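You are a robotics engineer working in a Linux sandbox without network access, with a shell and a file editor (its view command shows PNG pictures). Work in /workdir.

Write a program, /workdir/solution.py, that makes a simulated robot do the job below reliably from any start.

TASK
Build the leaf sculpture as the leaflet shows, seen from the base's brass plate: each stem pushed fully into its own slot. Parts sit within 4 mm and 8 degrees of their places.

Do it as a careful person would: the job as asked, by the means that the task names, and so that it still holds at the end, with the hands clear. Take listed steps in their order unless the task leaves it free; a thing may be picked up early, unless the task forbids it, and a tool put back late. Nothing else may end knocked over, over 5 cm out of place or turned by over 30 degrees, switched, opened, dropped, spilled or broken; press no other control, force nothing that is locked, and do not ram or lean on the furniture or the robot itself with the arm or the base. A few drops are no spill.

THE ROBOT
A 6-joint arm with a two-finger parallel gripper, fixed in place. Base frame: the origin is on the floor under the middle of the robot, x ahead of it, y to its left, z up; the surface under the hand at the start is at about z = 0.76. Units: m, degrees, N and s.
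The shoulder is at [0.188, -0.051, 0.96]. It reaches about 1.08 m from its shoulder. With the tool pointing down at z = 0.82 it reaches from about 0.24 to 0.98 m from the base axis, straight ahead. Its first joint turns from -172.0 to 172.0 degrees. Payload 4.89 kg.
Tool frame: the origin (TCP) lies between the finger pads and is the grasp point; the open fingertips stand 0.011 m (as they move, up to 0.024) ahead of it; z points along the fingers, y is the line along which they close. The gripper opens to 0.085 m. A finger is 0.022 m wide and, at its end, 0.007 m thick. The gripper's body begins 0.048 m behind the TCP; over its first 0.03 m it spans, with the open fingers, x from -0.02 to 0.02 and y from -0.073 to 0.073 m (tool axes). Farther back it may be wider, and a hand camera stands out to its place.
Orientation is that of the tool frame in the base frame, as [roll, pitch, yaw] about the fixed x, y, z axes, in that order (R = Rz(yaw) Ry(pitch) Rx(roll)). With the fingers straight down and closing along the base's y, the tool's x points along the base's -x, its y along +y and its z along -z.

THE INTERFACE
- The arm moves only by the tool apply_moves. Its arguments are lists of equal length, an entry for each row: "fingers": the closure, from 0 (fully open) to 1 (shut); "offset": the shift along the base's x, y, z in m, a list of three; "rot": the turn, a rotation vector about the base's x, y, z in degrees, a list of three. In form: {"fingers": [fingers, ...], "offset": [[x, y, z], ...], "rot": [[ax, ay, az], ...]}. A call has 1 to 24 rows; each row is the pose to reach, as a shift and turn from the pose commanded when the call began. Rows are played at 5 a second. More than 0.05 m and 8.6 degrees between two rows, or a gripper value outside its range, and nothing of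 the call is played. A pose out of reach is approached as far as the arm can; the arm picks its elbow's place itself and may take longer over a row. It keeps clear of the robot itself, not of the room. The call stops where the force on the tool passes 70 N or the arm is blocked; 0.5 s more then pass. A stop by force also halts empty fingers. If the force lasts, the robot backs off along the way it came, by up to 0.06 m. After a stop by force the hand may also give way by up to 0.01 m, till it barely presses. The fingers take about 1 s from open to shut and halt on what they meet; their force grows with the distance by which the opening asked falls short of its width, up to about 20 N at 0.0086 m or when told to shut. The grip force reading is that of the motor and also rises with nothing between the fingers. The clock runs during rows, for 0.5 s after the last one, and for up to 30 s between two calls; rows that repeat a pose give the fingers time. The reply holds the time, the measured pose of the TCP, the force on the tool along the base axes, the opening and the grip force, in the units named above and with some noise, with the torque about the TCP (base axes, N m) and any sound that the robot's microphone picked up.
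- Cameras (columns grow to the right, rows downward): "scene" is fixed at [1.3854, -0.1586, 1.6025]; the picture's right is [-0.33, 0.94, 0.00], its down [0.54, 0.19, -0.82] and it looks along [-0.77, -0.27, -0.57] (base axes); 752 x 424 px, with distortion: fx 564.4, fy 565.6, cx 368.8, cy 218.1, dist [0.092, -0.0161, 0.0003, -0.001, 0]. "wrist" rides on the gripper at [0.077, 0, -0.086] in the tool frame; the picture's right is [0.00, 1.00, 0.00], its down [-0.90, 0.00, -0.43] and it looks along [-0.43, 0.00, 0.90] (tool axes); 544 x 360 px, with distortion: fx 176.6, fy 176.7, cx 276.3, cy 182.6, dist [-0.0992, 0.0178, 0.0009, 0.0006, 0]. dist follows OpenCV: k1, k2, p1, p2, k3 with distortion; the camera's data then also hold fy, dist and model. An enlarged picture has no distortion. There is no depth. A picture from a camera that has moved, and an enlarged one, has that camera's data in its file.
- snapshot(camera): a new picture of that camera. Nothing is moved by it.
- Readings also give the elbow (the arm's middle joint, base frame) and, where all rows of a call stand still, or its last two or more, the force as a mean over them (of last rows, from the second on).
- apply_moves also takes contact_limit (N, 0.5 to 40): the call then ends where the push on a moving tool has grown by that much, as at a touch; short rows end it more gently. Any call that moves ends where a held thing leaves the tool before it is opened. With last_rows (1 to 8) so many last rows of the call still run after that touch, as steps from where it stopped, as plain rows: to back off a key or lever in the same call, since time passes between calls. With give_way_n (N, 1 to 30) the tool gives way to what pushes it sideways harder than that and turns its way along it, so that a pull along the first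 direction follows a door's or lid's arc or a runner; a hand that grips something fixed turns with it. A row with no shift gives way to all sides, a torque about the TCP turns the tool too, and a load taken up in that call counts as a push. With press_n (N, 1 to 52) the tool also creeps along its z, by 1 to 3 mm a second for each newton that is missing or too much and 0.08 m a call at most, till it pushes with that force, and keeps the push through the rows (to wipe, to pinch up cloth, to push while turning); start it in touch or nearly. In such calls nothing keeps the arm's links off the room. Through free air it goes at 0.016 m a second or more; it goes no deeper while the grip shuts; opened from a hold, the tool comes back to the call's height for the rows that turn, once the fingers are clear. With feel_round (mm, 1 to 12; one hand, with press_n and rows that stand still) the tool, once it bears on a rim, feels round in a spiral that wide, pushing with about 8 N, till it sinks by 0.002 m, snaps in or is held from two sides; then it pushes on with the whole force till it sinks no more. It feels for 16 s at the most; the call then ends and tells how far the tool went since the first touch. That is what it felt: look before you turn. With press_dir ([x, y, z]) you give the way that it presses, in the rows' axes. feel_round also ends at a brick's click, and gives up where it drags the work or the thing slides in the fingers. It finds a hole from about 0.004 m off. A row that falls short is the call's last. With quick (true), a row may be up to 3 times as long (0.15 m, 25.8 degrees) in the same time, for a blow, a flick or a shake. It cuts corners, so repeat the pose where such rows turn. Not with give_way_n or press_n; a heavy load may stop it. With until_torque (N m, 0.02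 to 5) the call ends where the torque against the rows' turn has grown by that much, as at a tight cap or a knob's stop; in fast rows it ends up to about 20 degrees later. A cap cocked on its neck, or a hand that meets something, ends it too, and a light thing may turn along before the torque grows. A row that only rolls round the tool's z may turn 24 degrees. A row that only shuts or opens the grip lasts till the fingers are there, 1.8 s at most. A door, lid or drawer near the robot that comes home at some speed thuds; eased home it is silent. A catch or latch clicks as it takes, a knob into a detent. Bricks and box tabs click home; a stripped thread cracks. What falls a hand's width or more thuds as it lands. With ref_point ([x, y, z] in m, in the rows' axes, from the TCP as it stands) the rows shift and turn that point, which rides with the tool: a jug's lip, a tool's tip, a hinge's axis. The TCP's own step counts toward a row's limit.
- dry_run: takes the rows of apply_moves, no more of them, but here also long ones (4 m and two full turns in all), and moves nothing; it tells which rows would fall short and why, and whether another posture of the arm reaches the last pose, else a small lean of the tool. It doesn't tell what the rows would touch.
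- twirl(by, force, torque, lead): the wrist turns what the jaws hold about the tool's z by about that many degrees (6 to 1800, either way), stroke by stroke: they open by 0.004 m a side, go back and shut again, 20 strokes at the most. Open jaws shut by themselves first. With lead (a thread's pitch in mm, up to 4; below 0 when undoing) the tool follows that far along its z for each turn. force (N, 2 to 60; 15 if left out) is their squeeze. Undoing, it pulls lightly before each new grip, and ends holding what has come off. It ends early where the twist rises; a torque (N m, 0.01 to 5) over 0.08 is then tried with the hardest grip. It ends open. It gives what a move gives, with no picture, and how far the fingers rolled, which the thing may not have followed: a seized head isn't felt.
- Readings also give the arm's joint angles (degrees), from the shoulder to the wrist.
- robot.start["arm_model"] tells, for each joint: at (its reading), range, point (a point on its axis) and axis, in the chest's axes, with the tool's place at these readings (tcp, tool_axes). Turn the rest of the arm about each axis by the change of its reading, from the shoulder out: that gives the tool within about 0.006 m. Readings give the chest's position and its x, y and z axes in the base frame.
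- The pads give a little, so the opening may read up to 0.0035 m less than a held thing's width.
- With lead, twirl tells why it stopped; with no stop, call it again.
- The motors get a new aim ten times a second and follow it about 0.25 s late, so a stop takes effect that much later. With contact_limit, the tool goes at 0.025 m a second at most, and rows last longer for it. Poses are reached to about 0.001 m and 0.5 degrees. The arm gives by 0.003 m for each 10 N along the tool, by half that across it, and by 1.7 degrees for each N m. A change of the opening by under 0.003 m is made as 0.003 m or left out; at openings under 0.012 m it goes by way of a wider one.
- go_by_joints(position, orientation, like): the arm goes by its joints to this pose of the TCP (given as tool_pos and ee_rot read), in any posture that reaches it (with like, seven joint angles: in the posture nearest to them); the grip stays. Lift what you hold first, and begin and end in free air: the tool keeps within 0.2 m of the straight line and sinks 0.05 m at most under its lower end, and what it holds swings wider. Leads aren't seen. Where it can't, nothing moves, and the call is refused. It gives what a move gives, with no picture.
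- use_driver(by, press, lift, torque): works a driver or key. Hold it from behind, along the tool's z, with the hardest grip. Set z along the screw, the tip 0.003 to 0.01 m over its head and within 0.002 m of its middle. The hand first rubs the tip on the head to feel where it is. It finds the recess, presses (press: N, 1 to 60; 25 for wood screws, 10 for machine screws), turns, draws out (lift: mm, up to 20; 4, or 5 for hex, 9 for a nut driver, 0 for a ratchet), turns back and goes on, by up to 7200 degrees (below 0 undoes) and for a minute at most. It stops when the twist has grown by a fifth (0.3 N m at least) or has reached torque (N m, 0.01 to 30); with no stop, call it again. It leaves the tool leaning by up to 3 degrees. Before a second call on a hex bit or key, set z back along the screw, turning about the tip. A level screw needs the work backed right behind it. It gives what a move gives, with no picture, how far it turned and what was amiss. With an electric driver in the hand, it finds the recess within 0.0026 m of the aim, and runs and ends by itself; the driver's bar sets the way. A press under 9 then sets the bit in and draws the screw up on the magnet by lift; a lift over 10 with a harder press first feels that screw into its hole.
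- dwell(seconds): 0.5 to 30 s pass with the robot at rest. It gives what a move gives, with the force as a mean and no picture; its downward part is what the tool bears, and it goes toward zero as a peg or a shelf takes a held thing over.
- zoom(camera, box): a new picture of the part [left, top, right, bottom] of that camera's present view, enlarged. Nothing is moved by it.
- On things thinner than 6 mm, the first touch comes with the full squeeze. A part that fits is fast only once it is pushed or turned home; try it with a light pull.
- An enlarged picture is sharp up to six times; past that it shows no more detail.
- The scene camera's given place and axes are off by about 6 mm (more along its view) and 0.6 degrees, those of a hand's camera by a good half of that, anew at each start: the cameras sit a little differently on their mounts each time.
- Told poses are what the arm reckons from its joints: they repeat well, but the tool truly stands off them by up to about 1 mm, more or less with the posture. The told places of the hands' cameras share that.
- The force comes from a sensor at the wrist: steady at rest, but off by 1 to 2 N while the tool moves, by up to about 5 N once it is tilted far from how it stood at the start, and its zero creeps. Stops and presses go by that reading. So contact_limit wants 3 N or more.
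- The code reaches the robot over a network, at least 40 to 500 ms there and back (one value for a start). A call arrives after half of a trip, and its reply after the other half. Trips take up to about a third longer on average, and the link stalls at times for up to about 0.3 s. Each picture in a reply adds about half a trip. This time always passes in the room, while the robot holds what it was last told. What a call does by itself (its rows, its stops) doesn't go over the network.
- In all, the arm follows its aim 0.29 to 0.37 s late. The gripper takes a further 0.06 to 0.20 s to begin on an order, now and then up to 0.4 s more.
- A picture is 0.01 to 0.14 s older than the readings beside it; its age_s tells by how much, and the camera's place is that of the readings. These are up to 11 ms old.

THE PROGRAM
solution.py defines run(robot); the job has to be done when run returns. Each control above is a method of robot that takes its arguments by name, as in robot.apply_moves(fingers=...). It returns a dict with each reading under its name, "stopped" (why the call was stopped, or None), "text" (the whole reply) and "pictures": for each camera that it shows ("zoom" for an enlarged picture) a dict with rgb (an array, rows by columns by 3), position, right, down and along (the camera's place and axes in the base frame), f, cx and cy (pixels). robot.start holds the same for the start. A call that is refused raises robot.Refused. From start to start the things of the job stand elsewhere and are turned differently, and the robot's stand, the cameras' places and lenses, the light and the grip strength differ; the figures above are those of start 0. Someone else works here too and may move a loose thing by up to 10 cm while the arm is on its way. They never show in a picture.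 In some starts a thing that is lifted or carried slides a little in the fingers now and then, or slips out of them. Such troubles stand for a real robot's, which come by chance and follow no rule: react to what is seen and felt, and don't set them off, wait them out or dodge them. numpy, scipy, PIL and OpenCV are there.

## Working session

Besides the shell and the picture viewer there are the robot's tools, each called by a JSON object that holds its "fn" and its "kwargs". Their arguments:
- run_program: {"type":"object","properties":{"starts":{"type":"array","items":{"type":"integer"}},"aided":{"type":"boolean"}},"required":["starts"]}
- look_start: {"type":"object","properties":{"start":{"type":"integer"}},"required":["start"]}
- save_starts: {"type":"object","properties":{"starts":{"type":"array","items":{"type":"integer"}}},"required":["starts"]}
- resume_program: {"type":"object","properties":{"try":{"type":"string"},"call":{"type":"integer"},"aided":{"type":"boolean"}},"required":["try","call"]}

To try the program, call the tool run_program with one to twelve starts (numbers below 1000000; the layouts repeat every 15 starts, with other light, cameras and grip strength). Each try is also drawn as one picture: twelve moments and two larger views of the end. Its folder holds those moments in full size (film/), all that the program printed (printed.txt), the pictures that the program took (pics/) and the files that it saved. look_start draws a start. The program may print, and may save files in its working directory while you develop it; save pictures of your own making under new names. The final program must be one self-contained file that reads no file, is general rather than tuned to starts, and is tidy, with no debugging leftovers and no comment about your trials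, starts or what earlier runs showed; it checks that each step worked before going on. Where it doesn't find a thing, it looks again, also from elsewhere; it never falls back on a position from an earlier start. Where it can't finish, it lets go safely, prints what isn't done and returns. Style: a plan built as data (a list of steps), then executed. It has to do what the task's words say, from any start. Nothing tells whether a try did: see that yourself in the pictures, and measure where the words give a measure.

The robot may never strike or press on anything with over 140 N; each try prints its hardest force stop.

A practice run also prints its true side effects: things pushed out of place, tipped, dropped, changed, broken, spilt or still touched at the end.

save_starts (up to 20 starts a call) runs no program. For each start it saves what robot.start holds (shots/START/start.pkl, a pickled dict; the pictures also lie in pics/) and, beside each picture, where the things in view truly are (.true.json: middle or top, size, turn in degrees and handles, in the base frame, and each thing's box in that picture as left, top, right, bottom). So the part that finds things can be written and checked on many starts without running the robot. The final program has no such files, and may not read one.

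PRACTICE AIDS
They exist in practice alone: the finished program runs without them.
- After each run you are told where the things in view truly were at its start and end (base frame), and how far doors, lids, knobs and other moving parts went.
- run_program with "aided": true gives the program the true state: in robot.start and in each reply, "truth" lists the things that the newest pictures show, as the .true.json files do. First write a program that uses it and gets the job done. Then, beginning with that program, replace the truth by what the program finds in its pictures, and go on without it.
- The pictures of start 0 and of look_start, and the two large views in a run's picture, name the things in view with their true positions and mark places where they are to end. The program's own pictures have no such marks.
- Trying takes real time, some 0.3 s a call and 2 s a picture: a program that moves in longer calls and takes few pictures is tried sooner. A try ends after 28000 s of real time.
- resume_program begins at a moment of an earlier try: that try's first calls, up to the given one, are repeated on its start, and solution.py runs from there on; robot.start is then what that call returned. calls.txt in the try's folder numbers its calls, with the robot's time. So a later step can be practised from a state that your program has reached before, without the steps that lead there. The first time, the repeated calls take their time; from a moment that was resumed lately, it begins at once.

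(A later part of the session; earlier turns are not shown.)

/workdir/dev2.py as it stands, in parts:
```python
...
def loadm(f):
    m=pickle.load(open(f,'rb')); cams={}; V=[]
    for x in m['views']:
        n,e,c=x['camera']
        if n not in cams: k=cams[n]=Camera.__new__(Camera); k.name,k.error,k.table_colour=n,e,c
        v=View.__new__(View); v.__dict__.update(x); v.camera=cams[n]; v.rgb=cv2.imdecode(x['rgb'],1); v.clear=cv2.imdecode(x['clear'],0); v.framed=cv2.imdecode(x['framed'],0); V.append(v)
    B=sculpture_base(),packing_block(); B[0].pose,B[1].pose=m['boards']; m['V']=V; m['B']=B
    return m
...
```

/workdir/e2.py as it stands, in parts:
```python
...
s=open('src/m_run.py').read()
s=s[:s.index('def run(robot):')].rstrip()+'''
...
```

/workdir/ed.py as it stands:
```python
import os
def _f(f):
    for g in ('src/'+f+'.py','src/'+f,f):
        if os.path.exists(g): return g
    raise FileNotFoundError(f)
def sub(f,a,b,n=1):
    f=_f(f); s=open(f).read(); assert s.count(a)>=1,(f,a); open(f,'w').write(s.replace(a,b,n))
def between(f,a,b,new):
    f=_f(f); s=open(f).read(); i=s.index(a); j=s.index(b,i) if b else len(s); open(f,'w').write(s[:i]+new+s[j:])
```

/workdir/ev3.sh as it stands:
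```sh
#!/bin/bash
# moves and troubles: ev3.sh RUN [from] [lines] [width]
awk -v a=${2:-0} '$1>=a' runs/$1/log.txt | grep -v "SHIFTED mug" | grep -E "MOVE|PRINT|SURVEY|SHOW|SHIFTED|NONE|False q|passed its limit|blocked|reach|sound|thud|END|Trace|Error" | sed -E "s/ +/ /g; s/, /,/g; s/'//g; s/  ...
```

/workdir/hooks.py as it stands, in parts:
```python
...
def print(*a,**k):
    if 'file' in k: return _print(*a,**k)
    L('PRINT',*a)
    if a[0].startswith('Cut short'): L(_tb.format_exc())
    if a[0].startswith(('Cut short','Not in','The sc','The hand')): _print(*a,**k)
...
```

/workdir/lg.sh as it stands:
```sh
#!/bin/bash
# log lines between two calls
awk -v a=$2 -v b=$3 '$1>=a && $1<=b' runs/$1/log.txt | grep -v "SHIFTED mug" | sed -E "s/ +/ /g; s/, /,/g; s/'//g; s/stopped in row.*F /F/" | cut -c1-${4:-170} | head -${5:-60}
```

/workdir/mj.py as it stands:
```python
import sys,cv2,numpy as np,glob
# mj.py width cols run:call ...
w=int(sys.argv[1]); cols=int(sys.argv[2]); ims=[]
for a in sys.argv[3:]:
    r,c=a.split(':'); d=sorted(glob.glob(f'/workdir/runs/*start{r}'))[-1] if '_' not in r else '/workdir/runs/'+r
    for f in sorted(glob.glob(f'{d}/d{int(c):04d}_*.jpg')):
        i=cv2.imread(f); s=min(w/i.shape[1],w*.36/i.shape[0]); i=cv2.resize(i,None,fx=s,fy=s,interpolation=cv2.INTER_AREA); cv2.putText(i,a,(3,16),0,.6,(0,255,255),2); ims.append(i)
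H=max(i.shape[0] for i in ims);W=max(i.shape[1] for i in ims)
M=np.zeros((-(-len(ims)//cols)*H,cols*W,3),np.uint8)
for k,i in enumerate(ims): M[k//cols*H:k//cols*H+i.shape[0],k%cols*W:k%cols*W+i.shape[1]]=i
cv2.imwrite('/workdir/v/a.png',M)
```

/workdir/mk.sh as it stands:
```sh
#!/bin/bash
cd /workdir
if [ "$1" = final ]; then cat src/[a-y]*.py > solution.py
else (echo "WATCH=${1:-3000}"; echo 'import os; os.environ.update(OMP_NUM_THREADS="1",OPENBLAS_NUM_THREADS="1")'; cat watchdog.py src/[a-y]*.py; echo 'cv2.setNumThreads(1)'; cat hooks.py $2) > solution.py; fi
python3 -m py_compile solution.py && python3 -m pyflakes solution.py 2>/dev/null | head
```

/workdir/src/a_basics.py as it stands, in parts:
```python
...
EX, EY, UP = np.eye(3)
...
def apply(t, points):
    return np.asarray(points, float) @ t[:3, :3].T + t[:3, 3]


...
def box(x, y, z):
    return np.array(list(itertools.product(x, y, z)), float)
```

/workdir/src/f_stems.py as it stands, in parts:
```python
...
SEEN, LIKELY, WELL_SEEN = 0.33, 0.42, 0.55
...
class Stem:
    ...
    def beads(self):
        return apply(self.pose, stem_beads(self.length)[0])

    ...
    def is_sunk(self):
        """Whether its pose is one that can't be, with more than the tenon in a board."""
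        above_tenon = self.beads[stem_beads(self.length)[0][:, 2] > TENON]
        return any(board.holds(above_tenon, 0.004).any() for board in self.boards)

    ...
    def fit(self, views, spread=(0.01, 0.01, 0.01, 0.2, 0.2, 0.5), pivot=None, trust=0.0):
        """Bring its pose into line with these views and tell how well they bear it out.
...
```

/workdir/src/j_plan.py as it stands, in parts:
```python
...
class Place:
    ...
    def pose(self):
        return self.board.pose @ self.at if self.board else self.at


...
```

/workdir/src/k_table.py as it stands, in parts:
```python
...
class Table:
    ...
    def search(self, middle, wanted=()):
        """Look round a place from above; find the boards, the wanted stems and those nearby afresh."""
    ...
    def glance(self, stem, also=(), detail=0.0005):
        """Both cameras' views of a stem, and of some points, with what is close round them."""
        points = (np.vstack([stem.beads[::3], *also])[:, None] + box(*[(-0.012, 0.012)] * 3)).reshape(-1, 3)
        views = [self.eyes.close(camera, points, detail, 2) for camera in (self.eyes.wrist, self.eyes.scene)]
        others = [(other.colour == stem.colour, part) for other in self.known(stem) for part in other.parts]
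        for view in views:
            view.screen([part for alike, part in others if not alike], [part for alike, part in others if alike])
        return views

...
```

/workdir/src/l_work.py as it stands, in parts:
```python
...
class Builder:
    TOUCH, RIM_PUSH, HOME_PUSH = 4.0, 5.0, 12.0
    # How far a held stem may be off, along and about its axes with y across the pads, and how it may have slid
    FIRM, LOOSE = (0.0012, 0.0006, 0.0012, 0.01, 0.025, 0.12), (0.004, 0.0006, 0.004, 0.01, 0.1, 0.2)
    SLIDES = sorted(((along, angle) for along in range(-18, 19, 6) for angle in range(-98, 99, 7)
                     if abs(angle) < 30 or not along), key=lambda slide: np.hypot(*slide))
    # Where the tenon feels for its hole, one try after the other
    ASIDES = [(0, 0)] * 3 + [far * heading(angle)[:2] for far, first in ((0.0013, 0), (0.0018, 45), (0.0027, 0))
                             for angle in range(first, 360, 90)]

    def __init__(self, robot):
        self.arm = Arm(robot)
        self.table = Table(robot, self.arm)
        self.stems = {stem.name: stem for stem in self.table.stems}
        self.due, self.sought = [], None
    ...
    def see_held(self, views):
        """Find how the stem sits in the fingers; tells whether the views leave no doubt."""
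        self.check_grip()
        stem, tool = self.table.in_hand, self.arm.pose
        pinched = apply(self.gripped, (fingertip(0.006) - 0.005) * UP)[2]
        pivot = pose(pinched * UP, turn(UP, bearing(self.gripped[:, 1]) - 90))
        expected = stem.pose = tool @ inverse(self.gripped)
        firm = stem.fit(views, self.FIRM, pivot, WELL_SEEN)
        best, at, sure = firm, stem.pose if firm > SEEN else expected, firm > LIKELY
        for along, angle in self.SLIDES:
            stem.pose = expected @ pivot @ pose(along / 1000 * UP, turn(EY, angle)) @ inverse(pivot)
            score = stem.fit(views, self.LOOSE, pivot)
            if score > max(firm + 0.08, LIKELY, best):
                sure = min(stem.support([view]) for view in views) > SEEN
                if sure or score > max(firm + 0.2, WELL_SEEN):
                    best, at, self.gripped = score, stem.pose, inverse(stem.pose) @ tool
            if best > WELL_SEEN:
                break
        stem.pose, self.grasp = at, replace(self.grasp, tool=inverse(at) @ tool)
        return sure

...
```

{"fn": "run_program", "kwargs": {"starts": [128,130,132,134], "aided": true}}

```text
start 128: the program ran to its end; ended at 1377 s after 893 calls; force stops 0; side effects: none; picture: runs/034_start128/film.png
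truly, at the start (base frame, m): sculpture base middle [0.274, -0.397, 0.776], turned -180.0 degrees; short gold leaf stem middle [0.852, -0.416, 0.765], turned 25.0 degrees; short green leaf stem middle [0.594, -0.648, 0.765], turned -180.0 degrees; short black leaf stem middle [0.522, -0.473, 0.765], turned 108.0 degrees; medium gold leaf stem middle [0.699, -0.389, 0.787], turned 44.0 degrees; medium green leaf stem middle [0.827, -0.371, 0.774], turned 4.0 degrees; medium black leaf stem middle [0.871, -0.512, 0.765], turned -128.0 degrees; tall gold leaf stem middle [0.62, -0.547, 0.863], turned 180.0 degrees; tall green leaf stem middle [0.801, -0.583, 0.765], turned 137.0 degrees; tall black leaf stem middle [0.685, -0.352, 0.765], turned 90.0 degrees; teaspoon middle [-0.04, -0.69, 0.767], turned 80.0 degrees; sculpture leaflet middle [0.3, -0.702, 0.893], turned 177.0 degrees
truly, at the end (base frame, m): sculpture base middle [0.274, -0.397, 0.776], turned -180.0 degrees; short gold leaf stem middle [0.433, -0.384, 0.826], turned -1.0 degrees; short green leaf stem middle [0.154, -0.409, 0.826], turned 178.0 degrees; short black leaf stem middle [0.274, -0.385, 0.826], turned 179.0 degrees; medium gold leaf stem middle [0.194, -0.385, 0.848], turned 179.0 degrees; medium green leaf stem middle [0.353, -0.385, 0.848], turned 0.0 degrees; medium black leaf stem middle [0.113, -0.385, 0.848], turned -2.0 degrees; tall gold leaf stem middle [0.314, -0.408, 0.871], turned -180.0 degrees; tall green leaf stem middle [0.234, -0.409, 0.871], turned -1.0 degrees; tall black leaf stem middle [0.394, -0.408, 0.871], turned 178.0 degrees; sculpture leaflet middle [0.3, -0.702, 0.893], turned 177.0 degrees
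truly, parts that move: remote power key slides from 0 (shut) to 2 (open) mm: -0 at the start, -0 to -0 on the way, -0 at the end; remote channel key slides from 0 (shut) to 2 (open) mm: -0 at the start, -0 to -0 on the way, -0 at the end; remote louder key slides from 0 (shut) to 2 (open) mm: -0 at the start, -0 to -0 on the way, -0 at the end; remote mute key slides from 0 (shut) to 2 (open) mm: -0 at the start, -0 to -0 on the way, -0 at the end; remote quieter key slides from 0 (shut) to 2 (open) mm: -0 at the start, -0 to -0 on the way, -0 at the end; spray trigger turns from 0 (shut) to 20 (open) degrees: -0 at the start, -0 to -0 on the way, -0 at the end; left table drawer slides from 0 (shut) to 330 (open) mm: 0 at the start, 0 to 0 on the way, 0 at the end; right table drawer slides from 0 (shut) to 330 (open) mm: 0 at the start, 0 to 0 on the way, 0 at the end
The sculpture is built.

start 130: the program ran to its end; ended at 1261 s after 709 calls; force stops 0; side effects: none; picture: runs/034_start130/film.png
truly, at the start (base frame, m): sculpture base middle [0.196, -0.437, 0.776], turned -27.0 degrees; short gold leaf stem middle [0.727, -0.549, 0.765], turned -51.0 degrees; short green leaf stem middle [0.782, -0.53, 0.765], turned -25.0 degrees; short black leaf stem middle [0.583, -0.588, 0.765], turned 24.0 degrees; medium gold leaf stem middle [0.515, -0.311, 0.765], turned 133.0 degrees; medium green leaf stem middle [0.57, -0.432, 0.84], turned -180.0 degrees; medium black leaf stem middle [0.753, -0.55, 0.77], turned -48.0 degrees; tall gold leaf stem middle [0.664, -0.345, 0.787], turned -119.0 degrees; tall green leaf stem middle [0.7, -0.497, 0.863], turned -180.0 degrees; tall black leaf stem middle [0.846, -0.411, 0.774],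 turned 177.0 degrees; leaf packing block middle [0.635, -0.432, 0.772], turned -180.0 degrees
truly, at the end (base frame, m): sculpture base middle [0.196, -0.437, 0.776], turned -27.0 degrees; short gold leaf stem middle [0.048, -0.375, 0.826], turned -27.0 degrees; short green leaf stem middle [0.308, -0.481, 0.826], turned -26.0 degrees; short black leaf stem middle [0.19, -0.447, 0.826], turned -27.0 degrees; medium gold leaf stem middle [0.262, -0.484, 0.848], turned -28.0 degrees; medium green leaf stem middle [0.12, -0.411, 0.848], turned -28.0 degrees; medium black leaf stem middle [0.333, -0.52, 0.848], turned -26.0 degrees; tall gold leaf stem middle [0.166, -0.408, 0.871], turned 153.0 degrees; tall green leaf stem middle [0.237, -0.444, 0.871], turned 152.0 degrees; tall black leaf stem middle [0.095, -0.372, 0.871], turned -29.0 degrees; sculpture leaflet middle [0.326, -0.683, 0.893], turned -179.0 degrees; teaspoon middle [-0.09, -0.64, 0.767], turned 80.0 degrees; mug middle [-0.21, -0.65, 0.807], turned 150.0 degrees
truly, parts that move: remote power key slides from 0 (shut) to 2 (open) mm: -0 at the start, -0 to -0 on the way, -0 at the end; remote louder key slides from 0 (shut) to 2 (open) mm: -0 at the start, -0 to -0 on the way, -0 at the end; remote channel key slides from 0 (shut) to 2 (open) mm: -0 at the start, -0 to -0 on the way, -0 at the end; remote quieter key slides from 0 (shut) to 2 (open) mm: -0 at the start, -0 to -0 on the way, -0 at the end; remote mute key slides from 0 (shut) to 2 (open) mm: -0 at the start, -0 to -0 on the way, -0 at the end; spray trigger turns from 0 (shut) to 20 (open) degrees: -0 at the start, -0 to -0 on the way, -0 at the end; left table drawer slides from 0 (shut) to 330 (open) mm: 0 at the start, 0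 to 0 on the way, 0 at the end; right table drawer slides from 0 (shut) to 330 (open) mm: 0 at the start, 0 to 0 on the way, 0 at the end
The sculpture is built.

start 132: the program ran to its end; ended at 1237 s after 724 calls; force stops 0; side effects: none; picture: runs/034_start132/film.png
truly, at the start (base frame, m): sculpture base middle [0.27, -0.572, 0.776], turned -154.0 degrees; short gold leaf stem middle [0.56, -0.408, 0.765], turned 109.0 degrees; short green leaf stem middle [0.754, -0.412, 0.765], turned 57.0 degrees; short black leaf stem middle [0.512, -0.513, 0.765], turned -175.0 degrees; medium gold leaf stem middle [0.669, -0.461, 0.787], turned -138.0 degrees; medium green leaf stem middle [0.467, -0.651, 0.765], turned -42.0 degrees; medium black leaf stem middle [0.817, -0.508, 0.774], turned 171.0 degrees; tall gold leaf stem middle [0.628, -0.649, 0.765], turned 88.0 degrees; tall green leaf stem middle [0.756, -0.599, 0.765], turned 4.0 degrees; tall black leaf stem middle [0.614, -0.697, 0.789], turned 79.0 degrees; sculpture leaflet middle [0.297, -0.803, 0.893], turned -180.0 degrees; leaf packing block middle [0.635, -0.532, 0.772], turned 180.0 degrees
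truly, at the end (base frame, m): sculpture base middle [0.27, -0.572, 0.776], turned -154.0 degrees; short gold leaf stem middle [0.409, -0.492, 0.826], turned 25.0 degrees; short green leaf stem middle [0.167, -0.635, 0.826], turned 25.0 degrees; short black leaf stem middle [0.265, -0.561, 0.826], turned 25.0 degrees; medium gold leaf stem middle [0.192, -0.596, 0.848], turned -155.0 degrees; medium green leaf stem middle [0.337, -0.526, 0.848], turned 25.0 degrees; medium black leaf stem middle [0.12, -0.631, 0.848], turned -155.0 degrees; tall gold leaf stem middle [0.311, -0.565, 0.871], turned 25.0 degrees; tall green leaf stem middle [0.239, -0.6, 0.871], turned 25.0 degrees; tall black leaf stem middle [0.383, -0.53, 0.871], turned 24.0 degrees; sculpture leaflet middle [0.297, -0.803, 0.893], turned -180.0 degrees; teaspoon middle [-0.09, -0.74, 0.767], turned 80.0 degrees
truly, parts that move: remote power key slides from 0 (shut) to 2 (open) mm: -0 at the start, -0 to -0 on the way, -0 at the end; remote louder key slides from 0 (shut) to 2 (open) mm: -0 at the start, -0 to -0 on the way, -0 at the end; remote channel key slides from 0 (shut) to 2 (open) mm: -0 at the start, -0 to -0 on the way, -0 at the end; remote quieter key slides from 0 (shut) to 2 (open) mm: -0 at the start, -0 to -0 on the way, -0 at the end; remote mute key slides from 0 (shut) to 2 (open) mm: -0 at the start, -0 to -0 on the way, -0 at the end; spray trigger turns from 0 (shut) to 20 (open) degrees: -0 at the start, -0 to -0 on the way, -0 at the end; left table drawer slides from 0 (shut) to 330 (open) mm: 0 at the start, 0 to 0 on the way, 0 at the end; right table drawer slides from 0 (shut) to 330 (open) mm: 0 at the start, 0 to 0 on the way, 0 at the end
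The sculpture is built.

start 134: the program ran to its end; ended at 1163 s after 684 calls; force stops 0; side effects: none; picture: runs/034_start134/film.png
truly, at the start (base frame, m): sculpture base middle [0.201, -0.451, 0.776], turned -158.0 degrees; short gold leaf stem middle [0.709, -0.388, 0.765], turned -57.0 degrees; short green leaf stem middle [0.448, -0.505, 0.787], turned -107.0 degrees; short black leaf stem middle [0.542, -0.363, 0.765], turned 101.0 degrees; medium gold leaf stem middle [0.535, -0.482, 0.84], turned 180.0 degrees; medium green leaf stem middle [0.488, -0.663, 0.774], turned 82.0 degrees; medium black leaf stem middle [0.725, -0.588, 0.765], turned -95.0 degrees; tall gold leaf stem middle [0.594, -0.691, 0.765], turned 2.0 degrees; tall green leaf stem middle [0.711, -0.373, 0.769], turned -109.0 degrees; tall black leaf stem middle [0.686, -0.665, 0.767], turned -137.0 degrees; leaf packing block middle [0.535, -0.482, 0.772], turned 180.0 degrees
truly, at the end (base frame, m): sculpture base middle [0.201, -0.451, 0.776], turned -158.0 degrees; short gold leaf stem middle [0.345, -0.379, 0.826], turned 23.0 degrees; short green leaf stem middle [0.095, -0.508, 0.826], turned -157.0 degrees; short black leaf stem middle [0.197, -0.44, 0.826], turned -158.0 degrees; medium gold leaf stem middle [0.123, -0.471, 0.848], turned -157.0 degrees; medium green leaf stem middle [0.271, -0.409, 0.848], turned 23.0 degrees; medium black leaf stem middle [0.048, -0.501, 0.848], turned -158.0 degrees; tall gold leaf stem middle [0.243, -0.447, 0.871], turned -157.0 degrees; tall green leaf stem middle [0.169, -0.478, 0.871], turned -157.0 degrees; tall black leaf stem middle [0.317, -0.416, 0.871], turned -156.0 degrees; sculpture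 leaflet middle [0.243, -0.744, 0.893], turned -178.0 degrees
truly, parts that move: remote power key slides from 0 (shut) to 2 (open) mm: -0 at the start, -0 to -0 on the way, -0 at the end; remote louder key slides from 0 (shut) to 2 (open) mm: -0 at the start, -0 to -0 on the way, -0 at the end; remote channel key slides from 0 (shut) to 2 (open) mm: -0 at the start, -0 to -0 on the way, -0 at the end; remote quieter key slides from 0 (shut) to 2 (open) mm: -0 at the start, -0 to -0 on the way, -0 at the end; remote mute key slides from 0 (shut) to 2 (open) mm: -0 at the start, -0 to -0 on the way, -0 at the end; spray trigger turns from 0 (shut) to 20 (open) degrees: -0 at the start, -0 to -0 on the way, -0 at the end; left table drawer slides from 0 (shut) to 330 (open) mm: 0 at the start, 0 to 0 on the way, 0 at the end; table lamp switch slides from 0 (shut) to 2 (open) mm: -0 at the start, -0 to -0 on the way, -0 at the end
The sculpture is built.
```

```bash
cd /workdir; for s in 128 130 132 134; do echo == $s; ./ev3.sh 034_start$s 0 200 110 | grep -v -E "MOVE|SHIFTED lid" | head -24; grep -c MOVE runs/034_start$s/log.txt; done
```

```text
== 128
 0 0.0 SURVEY
 157 190.2 SHIFTED short green leaf stem [-48.0,12.0,0.0] yaw -180.0 -179.0 since 156
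 168 212.4 SHIFTED short green leaf stem [0.0,65.0,3.0] yaw -179.0 -180.0 since 167
 169 213.8 SHIFTED short green leaf stem [0.0,-1.0,-3.0] yaw -180.0 -180.0 since 168
 172 215.4 fit short green rest False q0.03/0.03 n1 views [0.0,0.04] err[-1.1,17.0,0.4] tilt 93/93
 200 269.8 PRINT short green stem: the stem slipped out of the fingers
 276 398.2 heard: thud
 276 398.2 PRINT short green stem: the stem slipped out of the fingers
 395 620.4 SHIFTED medium green leaf stem [0.0,1.0,0.0] yaw 180.0 -164.0 since 394
 418 649.0 SHOW
 476 741.0 fit medium gold rest False q0.41/0.41 n1 views [0.08,0.36] err[1.1,1.7,0.8] tilt 1/0
 609 957.1 SHOW
 725 1125.2 SHOW
 893 1376.4 PRINT The sculpture is built.
 893 1376.4 END
25
== 130
 0 0.0 SURVEY
 128 161.4 PRINT short black stem: held so,it leaves no room for the hand
 159 210.6 PRINT medium black stem: held so,it leaves no room for the hand
 160 212.4 out of reach,approached as far as the arm can: row 2 (row 2: joint 3 at its end (1 is at the should
 160 212.4 PRINT medium black stem: the arm cant reach there
 248 397.6 SHIFTED short gold leaf stem [33.0,-10.0,0.0] yaw -51.0 -52.0 since 247
 309 517.2 PRINT short gold stem: the held thing left the tool
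 488 834.0 SHIFTED tall black leaf stem [0.0,1.0,0.0] yaw -180.0 163.0 since 487
 563 934.9 fit tall green held False q0.17/0.30 n84 views [0.26,0.12] err[-0.1,0.2,35.6] tilt 0/0
 569 946.0 fit tall green held False q0.22/0.38 n84 views [0.26,0.2] err[0.1,1.2,36.0] tilt 0/0
 569 946.0 SHOW
 571 957.3 PRINT tall green stem: the force on the tool changed by as much as was asked
 592 988.2 fit tall green held False q0.28/0.30 n84 views [0.21,0.2] err[-5.1,24.5,25.1] tilt 45/44
 592 988.2 SHOW
 598 1026.2 fit tall green held False q0.38/0.38 n84 views [0.25,0.45] err[-5.2,25.8,25.7] tilt 45/45
 601 1045.4 PRINT tall green stem: the force on the tool changed by as much as was asked
 622 1075.3 fit tall green held False q0.10/0.24 n84 views [0.17,0.05] err[-5.6,23.6,34.1] tilt 45/41
 622 1075.3 SHOW
 628 1112.7 fit tall green held False q0.16/0.36 n84 views [0.26,0.04] err[-5.4,27.7,31.5] tilt 45/50
 637 1135.6 fit tall green rest False q0.11/0.11 n1 views [0.19,0.01] err[42.4,0.8,-0.5] tilt 92/92
 709 1260.6 PRINT The sculpture is built.
 709 1260.6 END
19
== 132
 0 0.0 SURVEY
 391 640.3 fit tall black rest False q0.41/0.41 n1 views [0.33,0.42] err[-0.9,-2.3,-4.3] tilt 93/90
 440 725.5 SHOW
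 444 730.0 fit tall black held False q0.49/0.84 n6 views [0.28,0.91] err[-0.1,0.2,0.4] tilt 2/2
 513 838.5 PRINT tall green stem: held so,it leaves no room for the hand
 644 1111.2 PRINT tall gold stem: held so,it leaves no room for the hand
 724 1236.9 PRINT The sculpture is built.
 724 1236.9 END
21
== 134
 0 0.0 SURVEY
 271 407.1 PRINT short gold stem: held so,it leaves no room for the hand
 325 512.5 SHIFTED medium green leaf stem [0.0,0.0,0.0] yaw 82.0 96.0 since 324
 684 1162.9 PRINT The sculpture is built.
 684 1162.9 END
20
```

```bash
cd /workdir; ./lg.sh 034_start130 552 640 175 70 | grep -vE "^ *[0-9]+ +[0-9.]+ +(short|medium|tall)"; python3 mj.py 640 2 034_start130:557 034_start130:563 034_start130:569 034_start130:598; ls runs/034_start130/d05[56]*
```

```text
 553 918.1 fit tall gold rest True q0.76/0.76 n1 views [0.73,0.77] foot [0.0,-0.3,0.5] rot [-0.3,0.2,1.7] err[0.1,1.3,-0.0] tilt 0/0
 553 918.1 MOVE tall green (shank,3,0,45,1) m 0.004 -> SLOT [0.238,-0.443,0.776] cpu 2.7
 557 925.7 fit tall green rest True q0.75/0.75 n1 views [0.66,0.78] foot [0.7,0.5,-0.0] rot [0.0,-0.5,2.6] err[-0.2,0.5,-0.9] tilt 0/0
 559 931.5 feel False short of far [-0.3,0.3,0.0] low z 71.1 F [0.3,-0.6,1.9]
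 560 933.1 grip 0.0 -> 0.006 36.0
 563 934.9 fit tall green held False q0.17/0.30 n84 views [0.26,0.12] foot [0.0,0.0,0.0] rot [0.0,0.0,0.0] err[-0.1,0.2,35.6] tilt 0/0
 569 946.0 reg 0.82 moved [-0.2,-0.1] views [[0.0,0.1,-0.1],[0.1,-0.1,-0.0]] err[0.4,1.4] yaw -27.1/-27.0
 569 946.0 fit tall green held False q0.22/0.38 n84 views [0.26,0.2] foot [0.0,0.0,0.0] rot [0.0,0.0,0.0] err[0.1,1.2,36.0] tilt 0/0
 569 946.0 SHOW
 571 957.3 stop F[-0.4,1.3,2.2] w 0.006
 571 957.3 PRINT tall green stem: stopped in row 4: the force on the tool changed by as much as was asked; the commanded pose now lies on the rows line,as far along as the too
 572 958.7 SEARCH [0.238,-0.443,0.776]
 590 988.2 reg 0.80 moved [-0.4,-1.1] views [[0.1,0.4,-0.1],[-0.5,0.1,0.1]] err[0.0,0.3] yaw -27.1/-27.0
 590 988.2 reg 0.84 moved [0.2,-0.2] views [[0.0,0.0,0.0],[0.0,0.0,0.0]] err[0.0,0.2] yaw 0.0/-180.0
 590 988.2 base err[0.0,0.3] yaw -27.1/-27.0 block err[0.0,0.2] yaw 0.0/-180.0 cpu 6 rss 591
 592 988.2 fit tall green held False q0.28/0.30 n84 views [0.21,0.2] foot [0.0,0.0,0.0] rot [0.0,0.0,0.0] err[-5.1,24.5,25.1] tilt 45/44
 592 988.2 SHOW
 598 1026.2 fit tall green held False q0.38/0.38 n84 views [0.25,0.45] foot [-0.4,-0.9,0.0] rot [-0.3,0.1,-10.4] err[-5.2,25.8,25.7] tilt 45/45
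 601 1045.4 stop F[-0.7,-1.1,2.3] w 0.006
 601 1045.4 PRINT tall green stem: stopped in row 6: the force on the tool changed by as much as was asked; the commanded pose now lies on the rows line,as far along as the to
 602 1046.8 SEARCH [0.237,-0.444,0.776]
 620 1075.3 reg 0.82 moved [-0.0,-0.0] views [[0.1,-0.0,-0.0],[-0.1,0.4,-0.1]] err[-0.0,0.2] yaw -27.1/-27.0
 620 1075.3 reg 0.84 moved [0.1,-0.1] views [[0.0,0.0,0.0],[0.0,0.0,0.0]] err[0.1,0.1] yaw 0.0/-180.0
 620 1075.3 base err[-0.0,0.2] yaw -27.1/-27.0 block err[0.1,0.1] yaw 0.0/-180.0 cpu 6 rss 591
 622 1075.3 fit tall green held False q0.10/0.24 n84 views [0.17,0.05] foot [0.0,0.0,0.0] rot [0.0,0.0,0.0] err[-5.6,23.6,34.1] tilt 45/41
 622 1075.3 SHOW
 628 1112.7 fit tall green held False q0.16/0.36 n84 views [0.26,0.04] foot [0.0,0.0,0.0] rot [0.0,0.0,0.0] err[-5.4,27.7,31.5] tilt 45/50
 630 1128.5 lower [0.389,-0.41,0.785]
 631 1131.0 stop F[-1.4,-1.8,1.5] w 0.006
 631 1131.0 feel True short of far [-0.7,0.2,3.4] low z 2.0 F [-1.4,-1.8,1.5]
 633 1133.7 grip 0.018 -> 0.018 0.0
 637 1135.6 fit tall green rest False q0.11/0.11 n1 views [0.19,0.01] foot [0.0,0.0,0.0] rot [0.0,0.0,0.0] err[42.4,0.8,-0.5] tilt 92/92
 637 1135.6 SEARCH [0.416,-0.41,0.764]
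runs/034_start130/d0553_rest.jpg
runs/034_start130/d0557_rest.jpg
runs/034_start130/d0563_held.jpg
runs/034_start130/d0569_held.jpg
```

```bash
cd /workdir; sed -n 1,125p src/i_space.py
```

```text
# ---------------------------------------------------------------------------
# Grasps, and the room that the robot has for them
# ---------------------------------------------------------------------------

STAND_OFF, LIFT, CLIMB_STEP = 0.045, 0.04, 0.02
INLAND = 0.15  # how far within the table's edge a stem is best carried


@lru_cache(maxsize=None)
def hand_points(opening):
    """Points on the fingers, and on the rest of the hand."""
    def skin(parts, spacing):
        points = np.vstack([np.linspace(a, b, int(np.linalg.norm(b - a) / spacing) + 2) for part in parts
                            for face in part[ConvexHull(part).simplices] for a, b in itertools.combinations(face, 2)])
        return points[np.unique((points / spacing).round(), axis=0, return_index=True)[1]]

    parts = [part * [1, side, 1] for part in finger_parts(opening) for side in (1, -1)]
    return np.vstack([skin(parts[:4], 0.005), *parts[:4]]), skin(parts[4:] + body_parts(), 0.012)


@dataclass(frozen=True, eq=False)
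class Grasp:
    tool: np.ndarray  # the tool's pose in the stem's frame
    width: float  # of what comes between the pads
    spare: float  # how much shallower it may be
    cost: float
    key: tuple
    grounded: bool = False  # whether the fingertips are to go down till they touch

    @property
    def manner(self):
        return self.key[0], *self.key[3:]

    def opening(self, margin):
        return self.width and round(self.width + (0.012 if margin > 0.002 else 0.007), 3)


def pinch(place, roll, pitch, flip, depth):
    """The tool's pose in a stem's frame, with the pads' foremost corner so deep past its axis at this place.

    The fingers close across the leaf at roll 0 and lean over it at a pitch above 0; with flip 1 the
    camera is on the tenon's side.
    """
    side, sine, cosine = heading(roll + 90), np.sin(np.radians(pitch)), np.cos(np.radians(pitch))
    z, x = -side * cosine - UP * sine, side * sine - UP * cosine
    tips = UP * place - side * depth + np.sign(pitch) * PAD_HALF_WIDTH * x
    return pose(tips - z * fingertip(0.006), axes(z, flip * x))


def flange_pinch(roll, offset, flip):
    """The tool's pose in a stem's frame, to pinch the collar by its faces with the fingertips on the tenon."""
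    side, across = heading(roll + 90), heading(roll)
    tips = UP * (TENON + COLLAR_TOP) / 2 + side * (abs(side) @ [0.006, 0.0035, 0]) + across * offset
    return pose(tips + side * fingertip(0.004), axes(-side, flip * across))


@lru_cache(maxsize=None)
def shank_places(length, roll, pitch, depth):
    """Places on the shank where the pads fit between collar and leaf, with the play at each."""
    points, radii, shank = stem_beads(length)
    places = np.arange(COLLAR_TOP + 0.002, length - LEAF, 0.001)
    moved = (points[~shank] - places[:, None, None] * UP).reshape(-1, 3)
    gaps = [hand_gaps(pinch(0, roll, pitch, 1, depth), opening, moved, np.tile(radii[~shank], len(places)))
            for opening in (0.006, 0.018)]
    play = np.min(gaps, axis=(0, 1)).reshape(len(places), -1).min(1)
    good = np.flatnonzero(play >= max(min(play.max() - 0.0002, 0.004), 0.0012))
    if not len(good):
        return []
    count = int(np.ptp(places[good]) / 0.012) + 1
    chosen = good[np.linspace(0, len(good) - 1, count).astype(int)] if count > 1 else good[[len(good) // 2]]
    return list(zip(places[chosen], play[chosen]))


@lru_cache(maxsize=None)
def grasps_at_roll(length, roll, upright, heavy):
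    """The ways to hold a stem with the fingers closing along this direction.

    A pinch on shank or collar has to be near the point of balance, or the stem turns in it.
    """
    balance, lever = 0.55 * length - 0.004, 0.034 if heavy else 0.06
    kinds = []
    askew = abs((roll + 45) % 90 - 45)
    flat = abs((roll + 90) % 180 - 90) < 45
    for pitch, depth in itertools.product((45, 35, 55, 25, 65, 0, -20, -35, -50), (0.008, 0.005)):
        for place, play in shank_places(length, roll, pitch, depth):
            cost = abs(pitch - 45) / 40 + 100 * max(0.004 - play, 0) + (depth < 0.006) / 5
            cost += abs(place - balance + (0.01 if heavy else 0.02)) / (3 * lever)
            cost += 60 * max(abs(place - balance) - 0.6 * lever, 0)
            kinds.append(("shank", place, pitch, depth, 0.006, depth - 0.0025, cost))
    if askew < 16 and not flat:
        for pitch in (90, 70, 50) if upright else (0, 25, -25, 45):
            depth = 0.011 if upright else 0.008
            kinds.append(("leaf", length - 0.03, pitch, depth, 0.004, depth + 0.008, 1.0 + abs(pitch - 90) / 90))
    if askew < 21 and not upright:
        for pitch in (0, 25, -25):
            width = 0.018 if flat else 0.013
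            kinds.append(("collar", 0.017 + pitch / 5000, pitch, 0.006, width, 0.006, 2.5 + abs(pitch) / 50))
            if flat:
                kinds.append(("edges", length - 0.033, pitch, 0.006, 0.036, 0.0055, 3.5 + abs(pitch) / 50))
    grasps = []
    for flip in (1, -1):
        grasps += [Grasp(pinch(place, roll, pitch, flip, depth), width, spare, cost + 0.9 * (flip < 0),
                         (kind, round(place / 0.025), round(roll / 90), pitch, flip))
                   for kind, place, pitch, depth, width, spare, cost in kinds
                   if abs(place - balance) < lever or kind == "leaf"]
        corner = np.sign(heading(roll + 90)) * [0.009, 0.0065, 0] @ heading(roll)
        for offset in () if upright else (0, 0.009, -0.009):
            if askew < 6 or offset * corner >= 0:
                grasps.append(Grasp(flange_pinch(roll, offset, flip), 0.004, 0.0005, 4.5 + 50 * abs(offset),
                                    ("flange", offset, round(roll / 90), 0, flip), grounded=True))
    points, radii, _ = stem_beads(length)
    return [grasp for grasp in grasps if hand_gaps(grasp.tool, grasp.width, points, radii)[1].min() > 0.002]


def grasps_for(stem, at):
    """The ways to hold a stem that lies or stands so, the better first."""
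    upright = is_upright(at)
    level = 0 if upright else 5 * round((bearing(at[2, :2]) - 90) / 5)
    rolls = [q + k for q in range(0, 360, 90) for k in (0, 20, -20)] if upright else (0, 10, -10, 20, -20)
    grasps = [replace(grasp, cost=grasp.cost + abs((roll + 45) % 90 - 45) / 12)
              for roll in rolls for grasp in grasps_at_roll(stem.length, (level + roll) % 360, upright, stem.heavy)]
    return sorted(grasps, key=lambda grasp: grasp.cost)


def presses_for(stem):
```

```bash
cd /workdir; python3 - <<'EOF'
import cv2,numpy as np
ims=[cv2.imread('runs/034_start130/'+f) for f in ('d0557_rest.jpg','d0563_held.jpg','d0569_held.jpg')]
ims=[cv2.resize(i,None,fx=330/i.shape[0],fy=330/i.shape[0],interpolation=cv2.INTER_AREA) for i in ims]
W=max(i.shape[1] for i in ims)
cv2.imwrite('v/a.png',np.vstack([np.pad(i,((0,2),(0,W-i.shape[1]),(0,0))) for i in ims]))
EOF
grep -h "held" runs/02[6-9]*/log.txt runs/03*/log.txt | grep " fit " | python3 -c "
import sys,re,numpy as np
n=0
for l in sys.stdin:
    m=re.search(r'foot (\[.*?\]) rot (\[.*?\]) err(\[.*?\])',l)
    if not m: continue
    f,r,e=(np.array(eval(x)) for x in m.groups()); n+=1
    if abs(f[2])>4 and np.linalg.norm(r[:2])<10 or np.linalg.norm(e)>6 and 'OLD' not in l: print(re.sub(' +',' ',l.strip())[:170])
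print(n)" | awk '{k=$4$5; if(k!=p) print; p=k}' | head -40
```

```text
912 1537.0 fit tall gold held True q0.74/0.74 n2 views [0.65, 0.67] foot [0.1, -1.0, -0.3] rot [-0.1, -0.1, -0.5] err[156.6, -372.9, 861.1] tilt 0/92
164 227.7 fit short gold held True q0.44/0.74 n2 views [0.69, 0.57] foot [1.0, -4.9, 3.7] rot [-5.9, -0.3, 4.0] err[-0.2, -5.7, -2.4] tilt 97/93
213 313.8 fit tall gold held True q0.64/0.64 n2 views [0.28, 0.89] foot [2.6, 3.8, -2.4] rot [0.4, -0.8, -0.1] err[-1.7, -5.2, -3.3] tilt 0/0
331 468.8 fit medium green held True q0.25/0.79 n3 views [0.74, 0.77] foot [0.3, 0.1, -20.4] rot [-0.2, -0.0, 1.2] err[-0.2, 0.2, 1.0] tilt 0/0
288 447.8 fit short green held True q0.70/0.70 n2 views [0.86, 0.19] foot [-0.0, -2.1, 1.5] rot [-3.4, 0.2, -0.7] err[-1.1, -6.8, -1.8] tilt 95/96
470 754.6 fit medium green held True q0.70/0.73 n2 views [0.43, 0.9] foot [0.1, 5.3, -4.1] rot [1.3, -0.3, 0.1] err[0.2, -1.1, 0.2] tilt 0/0
579 927.0 fit medium black held True q0.68/0.68 n2 views [0.38, 0.85] foot [-0.4, 3.6, -4.1] rot [0.5, -0.7, 1.7] err[0.3, -1.0, 0.9] tilt 1/1
676 1071.6 fit tall black held True q0.42/0.57 n4 views [0.52, 0.41] foot [0.3, -0.6, 4.9] rot [-0.2, -0.1, -4.9] err[0.1, -1.6, 0.1] tilt 1/0
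719 1130.7 fit tall gold held True q0.67/0.68 n2 views [0.4, 0.75] foot [0.3, -1.6, -4.4] rot [0.1, -0.4, -6.0] err[0.5, -1.3, -1.0] tilt 1/0
673 1249.4 fit tall black held True q0.32/0.71 n11 views [0.55, 0.78] foot [-0.1, 0.8, -19.3] rot [0.4, -0.8, 0.4] err[1.2, -0.2, 0.3] tilt 0/0
113 133.6 fit short gold held True q0.29/0.81 n2 views [0.48, 0.93] foot [1.3, -0.1, -8.2] rot [0.0, -0.5, -0.8] err[0.4, -0.7, 0.5] tilt 0/0
388 664.0 fit medium green held True q0.37/0.45 n84 views [0.37, 0.77] foot [0.5, 3.6, -3.0] rot [-2.2, -0.3, 3.0] err[-1.5, -2.6, -6.5] tilt 95/92
176 261.5 fit short black held True q0.62/0.85 n2 views [0.7, 0.89] foot [-3.6, 0.2, -5.8] rot [0.2, -0.3, 1.5] err[-2.5, -0.5, -0.4] tilt 1/1
663 1056.3 fit tall green held True q0.48/0.49 n84 views [0.49, 0.46] foot [-0.5, -0.5, -0.4] rot [-1.9, 2.7, 3.7] err[0.3, 1.8, 8.2] tilt 93/98
516 805.0 fit medium gold held True q0.50/0.73 n3 views [0.57, 0.68] foot [4.1, -0.8, -4.9] rot [-0.3, -1.2, 2.2] err[-1.9, 0.5, -4.8] tilt 2/0
614 973.8 fit medium black held True q0.83/0.85 n2 views [0.7, 0.85] foot [-4.1, 0.8, 4.3] rot [0.2, 1.1, -2.3] err[-0.3, 0.9, 0.4] tilt 0/0
724 1122.7 fit tall black held True q0.70/0.70 n2 views [0.66, 0.26] foot [-1.6, 1.0, 0.3] rot [0.3, 0.7, -4.6] err[1.2, 0.6, -5.9] tilt 0/2
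856 1320.6 fit tall green held True q0.27/0.63 n8 views [0.45, 0.66] foot [-1.3, -1.3, -22.6] rot [-0.6, 0.8, -1.5] err[-1.5, 0.9, 4.2] tilt 2/0
2032
```

View /workdir/v/a.png

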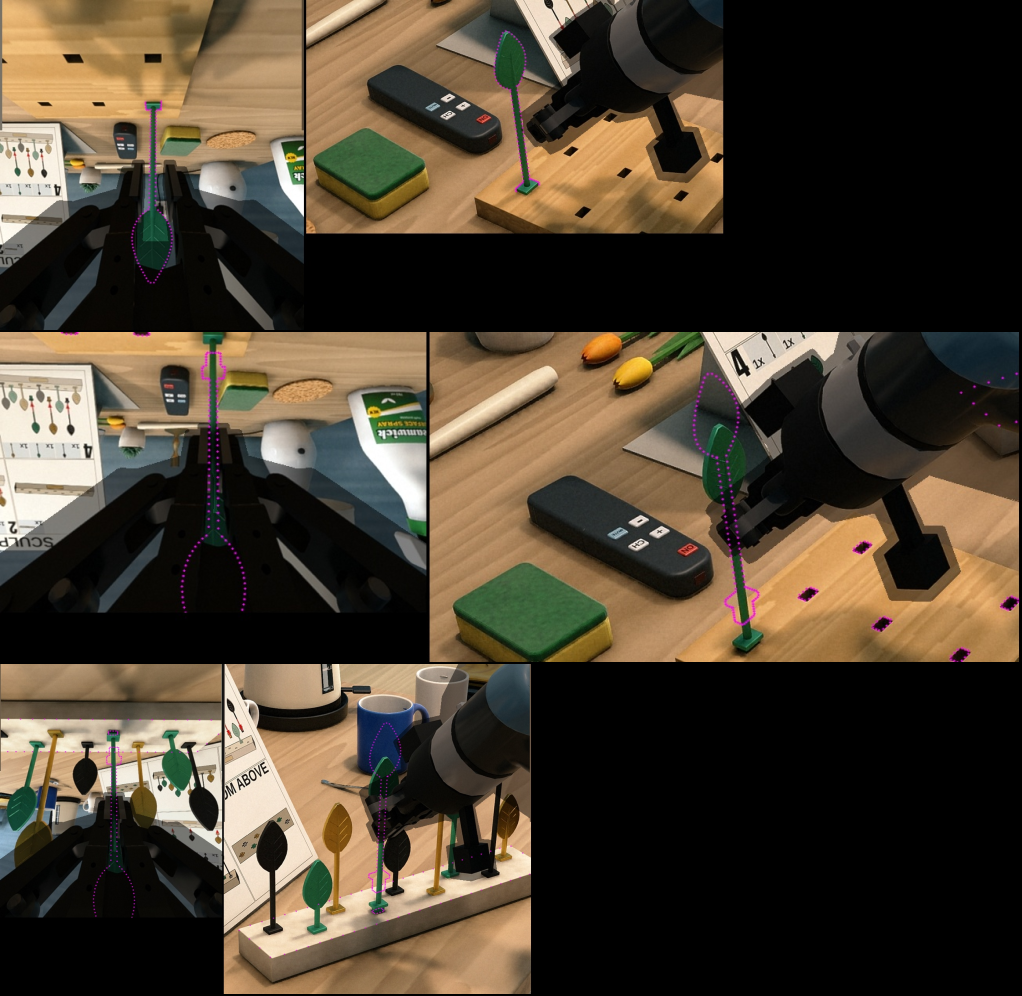

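```bash
cd /workdir; export OMP_NUM_THREADS=1 OPENBLAS_NUM_THREADS=1; cat src/h_eyes.py; cat > t_x.py <<'EOF'
exec(open('dev2.py').read())
for n in (563,569,592,598,622,628):
    m=loadm('runs/034_start130/f%04d_held.pkl'%n); s=Stem(*m['name'].split(),m['B'],m['before']); r=[]; t=time.time()
    for along in range(-66,-17,6):
        s.pose=m['before']@pose(along/1000*UP); q=s.fit(m['V'],Builder.LOOSE,pose(.075*UP)); r.append('%.2f'%q)
    print(n,*r,'%.3fs'%((time.time()-t)/9))
EOF
python3 t_x.py
```

```text
class Eyes:
    """Takes views, leaving out what the robot itself hides."""

    def __init__(self, robot, arm):
        self.robot, self.arm = robot, arm
        self.scene, self.wrist = (Camera(name, robot.start["pictures"][name]) for name in ("scene", "wrist"))
        self.mount = inverse(arm.pose) @ told_pose(self.wrist.first)

    def take(self, camera, boxes):
        view = View(camera, [self.robot.zoom(camera=camera.name, box=box_)["pictures"]["zoom"] for box_ in boxes])
        view.leave_out(self.arm, links=camera is self.scene)
        return view

    def wide(self, camera):
        if camera is self.scene:
            return self.take(camera, [camera.window(camera.size * (u, v), 1.9)
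                                      for u in (0.25, 0.75) for v in (0.25, 0.75)])
        return self.take(camera, [camera.window(camera.size * (u, v), 2.7)
                                  for u in (0.335, 0.68) for v in (0.2, 0.54)])

    def close(self, camera, points, detail, most=4):
        """A view of these points, with pixels as small as detail if so many pictures allow it."""
        told = told_pose(camera.first) if camera is self.scene else self.arm.pose @ self.mount
        distance = np.linalg.norm(np.mean(points, axis=0) - told[:3, 3])
        for zoom in np.clip(distance / detail / camera.first["f"], 1.5, 6) * 0.9 ** np.arange(14):
            boxes = camera.windows(told, points, max(zoom, 1.2))
            if len(boxes) <= most:
                break
        view = self.take(camera, boxes[:most])
        view.told = told
        return view

    def fingertips(self, views):
        """Take the hand camera's told mount from these views of it, and pair each with the fingertips in it."""
        mount = np.mean([inverse(view.hand[0]) @ view.told for view in views], axis=0)
        self.mount, pairs = pose(mount[:3, 3], Rotation.from_matrix(mount[:3, :3]).as_matrix()), []
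        for view in map(copy.copy, views):
            view.clear = view.framed
            pairs.append((Fingertips(view.told @ inverse(self.mount), view.hand[1]), view))
        return pairs


563 0.38 0.39 0.38 0.42 0.63 0.63 0.63 0.32 0.24 0.045s
569 0.55 0.66 0.50 0.47 0.44 0.60 0.60 0.39 0.28 0.050s
592 0.25 0.27 0.30 0.43 0.50 0.54 0.54 0.25 0.24 0.042s
598 0.38 0.41 0.43 0.79 0.84 0.86 0.83 0.60 0.36 0.041s
622 0.12 0.13 0.13 0.14 0.19 0.23 0.20 0.16 0.15 0.042s
628 0.28 0.28 0.29 0.32 0.30 0.29 0.16 0.15 0.17 0.042s
```

```bash
cd /workdir; cat > e2.py <<'EOF'
from ed import *
sub('l_work','''    SLIDES = sorted(((along, angle) for along in range(-18, 19, 6) for angle in range(-98, 99, 7)
                     if abs(angle) < 30 or not along), key=lambda slide: np.hypot(*slide))
''','''    SLIDES = sorted(((along, angle) for along in range(-54, 19, 6) for angle in range(-98, 99, 7)
                     if abs(angle) + 0.4 * abs(along) < 36 or not along), key=lambda slide: np.hypot(*slide))
''')
sub('l_work','''            if score > max(firm + 0.08, LIKELY, best):
''','''            if score > max(firm + 0.08, LIKELY, best) and not stem.is_sunk():
''')
sub('k_table','''        """Both cameras' views of a stem, and of some points, with what is close round them."""
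        points = (np.vstack([stem.beads[::3], *also])[:, None] + box(*[(-0.012, 0.012)] * 3)).reshape(-1, 3)
''','''        """Both cameras' views of a stem, of where it may have slid to, and of some points, with some room round."""
        slid_down = apply(stem.pose, -0.03 * UP * (stem is self.in_hand))
        points = (np.vstack([stem.beads[::3], slid_down, *also])[:, None] + box(*[(-0.012, 0.012)] * 3)).reshape(-1, 3)
''')
EOF
python3 e2.py; awk 'length>120{print FILENAME": "FNR}' src/*.py; ./mk.sh 6000; ./lg.sh 034_start130 118 175 175 70 | grep -vE "^ *[0-9]+ +[0-9.]+ +(short|medium|tall)" | grep -v " reg "; grep -n "def windows" -A22 src/b_view.py
```

```text
 121 151.5 fit short black rest True q0.77/0.77 n1 views [0.76,0.71] foot [0.5,-0.3,-0.2] rot [0.1,0.2,0.1] err[-0.3,1.0,-0.1] tilt 93/93
 123 157.0 stop F[0.7,2.0,1.2] w 0.018
 123 157.0 feel True short of far [0.5,0.2,1.4] low z -0.1 F [0.7,2.0,1.2]
 125 159.7 grip 0.0 -> 0.006 35.8
 128 161.4 fit short black held True q0.93/0.93 n2 views [0.65,0.84] foot [0.5,0.2,0.1] rot [0.2,-0.1,-1.0] err[0.1,1.6,-0.2] tilt 93/93
 128 161.4 PRINT short black stem: held so,it leaves no room for the hand
 131 163.6 fit short black held True q0.87/0.87 n2 views [0.66,0.79] foot [0.5,-0.0,0.4] rot [0.1,-0.1,-0.3] err[0.1,0.4,0.2] tilt 93/93
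 135 169.2 fit short black held True q0.92/0.92 n2 views [0.67,0.78] foot [0.3,-0.8,0.3] rot [-0.1,-0.1,0.1] err[-0.0,1.3,0.5] tilt 0/0
 139 171.7 fit short black held True q0.92/0.92 n2 views [0.67,0.78] foot [0.4,-1.0,0.4] rot [-0.0,-0.0,0.9] err[0.2,1.4,0.5] tilt 0/0
 141 176.3 feel False short of far [0.6,-0.2,0.2] low z 46.8 F [-0.2,-1.1,1.9]
 142 179.2 stop F[0.7,-1.7,2.5] w 0.006
 142 179.2 feel True short of far [-0.3,0.6,6.6] low z 34.2 F [0.7,-1.7,2.5]
 144 179.2 fit short black held True q0.81/0.81 n2 views [0.0,0.58] foot [0.1,-0.2,0.1] rot [0.1,0.0,-0.0] err[0.7,0.4,-0.0] tilt 1/0
 145 181.4 grip 0.018 -> 0.018 0.0
 148 183.4 fit short black rest True q0.88/0.88 n1 views [0.72,0.89] foot [0.0,-0.5,0.5] rot [-0.4,0.3,0.6] err[1.0,1.1,-0.0] tilt 0/0
 148 183.4 MOVE medium black (collar,1,2,0,1) G m 0.004 -> lay [0.486,-0.43,0.767] cpu 3.1
 153 201.0 fit medium black rest True q0.49/0.49 n1 views [0.55,0.32] foot [-0.9,0.3,-2.2] rot [1.1,0.3,-5.5] err[2.0,1.2,1.1] tilt 94/95
 155 206.9 feel False short of far [0.1,0.2,0.2] low z 8.5 F [0.3,0.1,0.4]
 156 208.6 grip 0.0 -> 0.018 38.1
 159 210.6 fit medium black held True q0.77/0.84 n2 views [0.8,0.28] foot [-0.1,-0.7,2.3] rot [-0.1,0.2,-0.6] err[0.1,0.8,1.4] tilt 95/95
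 159 210.6 PRINT medium black stem: held so,it leaves no room for the hand
 160 212.4 out of reach,approached as far as the arm can: row 2 (row 2: joint 3 at its end (1 is at the shoulder); short by 0.011 m and 0.0 degrees)
 160 212.4 PRINT medium black stem: the arm cant reach there
 163 228.8 stop F[-0.3,0.4,0.1] w 0.018
 163 228.8 feel True short of far [-0.3,0.2,2.7] low z 1.2 F [-0.3,0.4,0.1]
 164 230.4 grip 0.03 -> 0.03 0.0
 165 232.3 SEARCH [0.415,-0.45,0.762]
21:    def windows(self, told, points, zoom):
22-        """The boxes that cover these points when enlarged, for zoom calls."""
23-        local = apply(inverse(told @ self.error), points).reshape(-1, 3)
24-        flat = np.clip(local[:, :2] / np.maximum(local[:, 2:], 1e-3), -1.6, 1.6)
25-        r2 = (flat ** 2).sum(1, keepdims=True)
26-        k1, k2 = self.first["dist"][:2]
27-        pixels = [self.first["cx"], self.first["cy"]] + self.first["f"] * flat * (1 + k1 * r2 + k2 * r2 * r2)
28-        pixels = np.clip(pixels, 0, self.size)
29-        low, high, tile = pixels.min(0), pixels.max(0), self.size / zoom
30-        counts = np.ceil((high - low) / (tile * self.OVERLAP) - 0.15).clip(1)
31-        boxes = []
32-        for index in itertools.product(*map(np.arange, counts)):
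33-            middle = (low + high) / 2 + (index - (counts - 1) / 2) * tile * self.OVERLAP
34-            if len(pixels) < 20 or np.all(abs(pixels - middle) < tile / 2, axis=1).mean() > 0.03:
35-                boxes.append(self.window(middle, zoom))
36-        return boxes
37-
38-    def window(self, middle, zoom):
39-        half = self.size / zoom / 2
40-        middle = np.clip(middle, half, self.size - half)
41-        return [round(float(k), 2) for k in (*(middle - half), *(middle + half))]
42-
43-
```

```bash
cd /workdir; sed -n 1,116p src/c_arm.py | grep -n -A14 -E "def (joints|nearby|off_mast)"; 
```

```text
57:    def joints(self, tool, spare=0.0):
58-        """As solve, but only for a posture that is within the arm's range, with some degrees to spare."""
59-        q = self.solve(tool)
60-        if q is None or np.any(q < self.limits[:, 0] + 2 * spare) or np.any(q > self.limits[:, 1] - 2 * spare):
61-            return None
62-        if self.overswing(q, spare) or any(np.all(abs(q - other) < [3, 3, 6, 15, 15, 60]) for other in self.barred):
63-            return None
64-        return q
65-
66-    def overswing(self, q, spare):
67-        out = np.sin(np.radians([q[1], q[1] + q[2]])) @ [self.upper, self.fore]
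68-        least = max(np.interp(q[1], *self.LEAST_BY_LEAN), np.interp(out, *self.LEAST_BY_WRIST))
69-        return q[0] - min(max(q[0], least + spare), np.interp(q[1], *self.MOST_BY_LEAN) - spare)
70-
71-    def swung(self, tool, angle):
--
74:    def off_mast(self, tool, spare=SPARE):
75-        """This pose, swung as far as it takes to keep some degrees from the mast."""
76-        q = self.solve(tool)
77-        return tool if q is None else self.swung(tool, -self.overswing(q, spare + 0.01))
78-
79:    def nearby(self, tool, yaws=(0,), partner=np.eye(4)):
80-        """This pose, or one that is a little nearer, farther or turned, that is in reach with its partner."""
81-        out = unit((tool[:3, 3] - self.origin) * [1, 1, 0])
82-        for shift, sign, yaw in itertools.product(np.arange(0, 0.3, 0.015), (-1, 1), yaws):
83-            trial = pose(tool[:3, 3] + sign * shift * out, turn(UP, yaw) @ tool[:3, :3])
84-            trial = self.off_mast(self.off_mast(trial @ partner) @ inverse(partner))
85-            a, b = self.joints(trial, SPARE), self.joints(trial @ partner, SPARE)
86-            if a is not None and b is not None and abs(a - b).max() < 40:
87-                return trial
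88-        return None
89-
90-    def chain(self, q):
91-        """The places of shoulder, elbow and wrist joints, and the tool's pose."""
92-        out, across = heading(q[0]), heading(q[0] + 90)
93-
```

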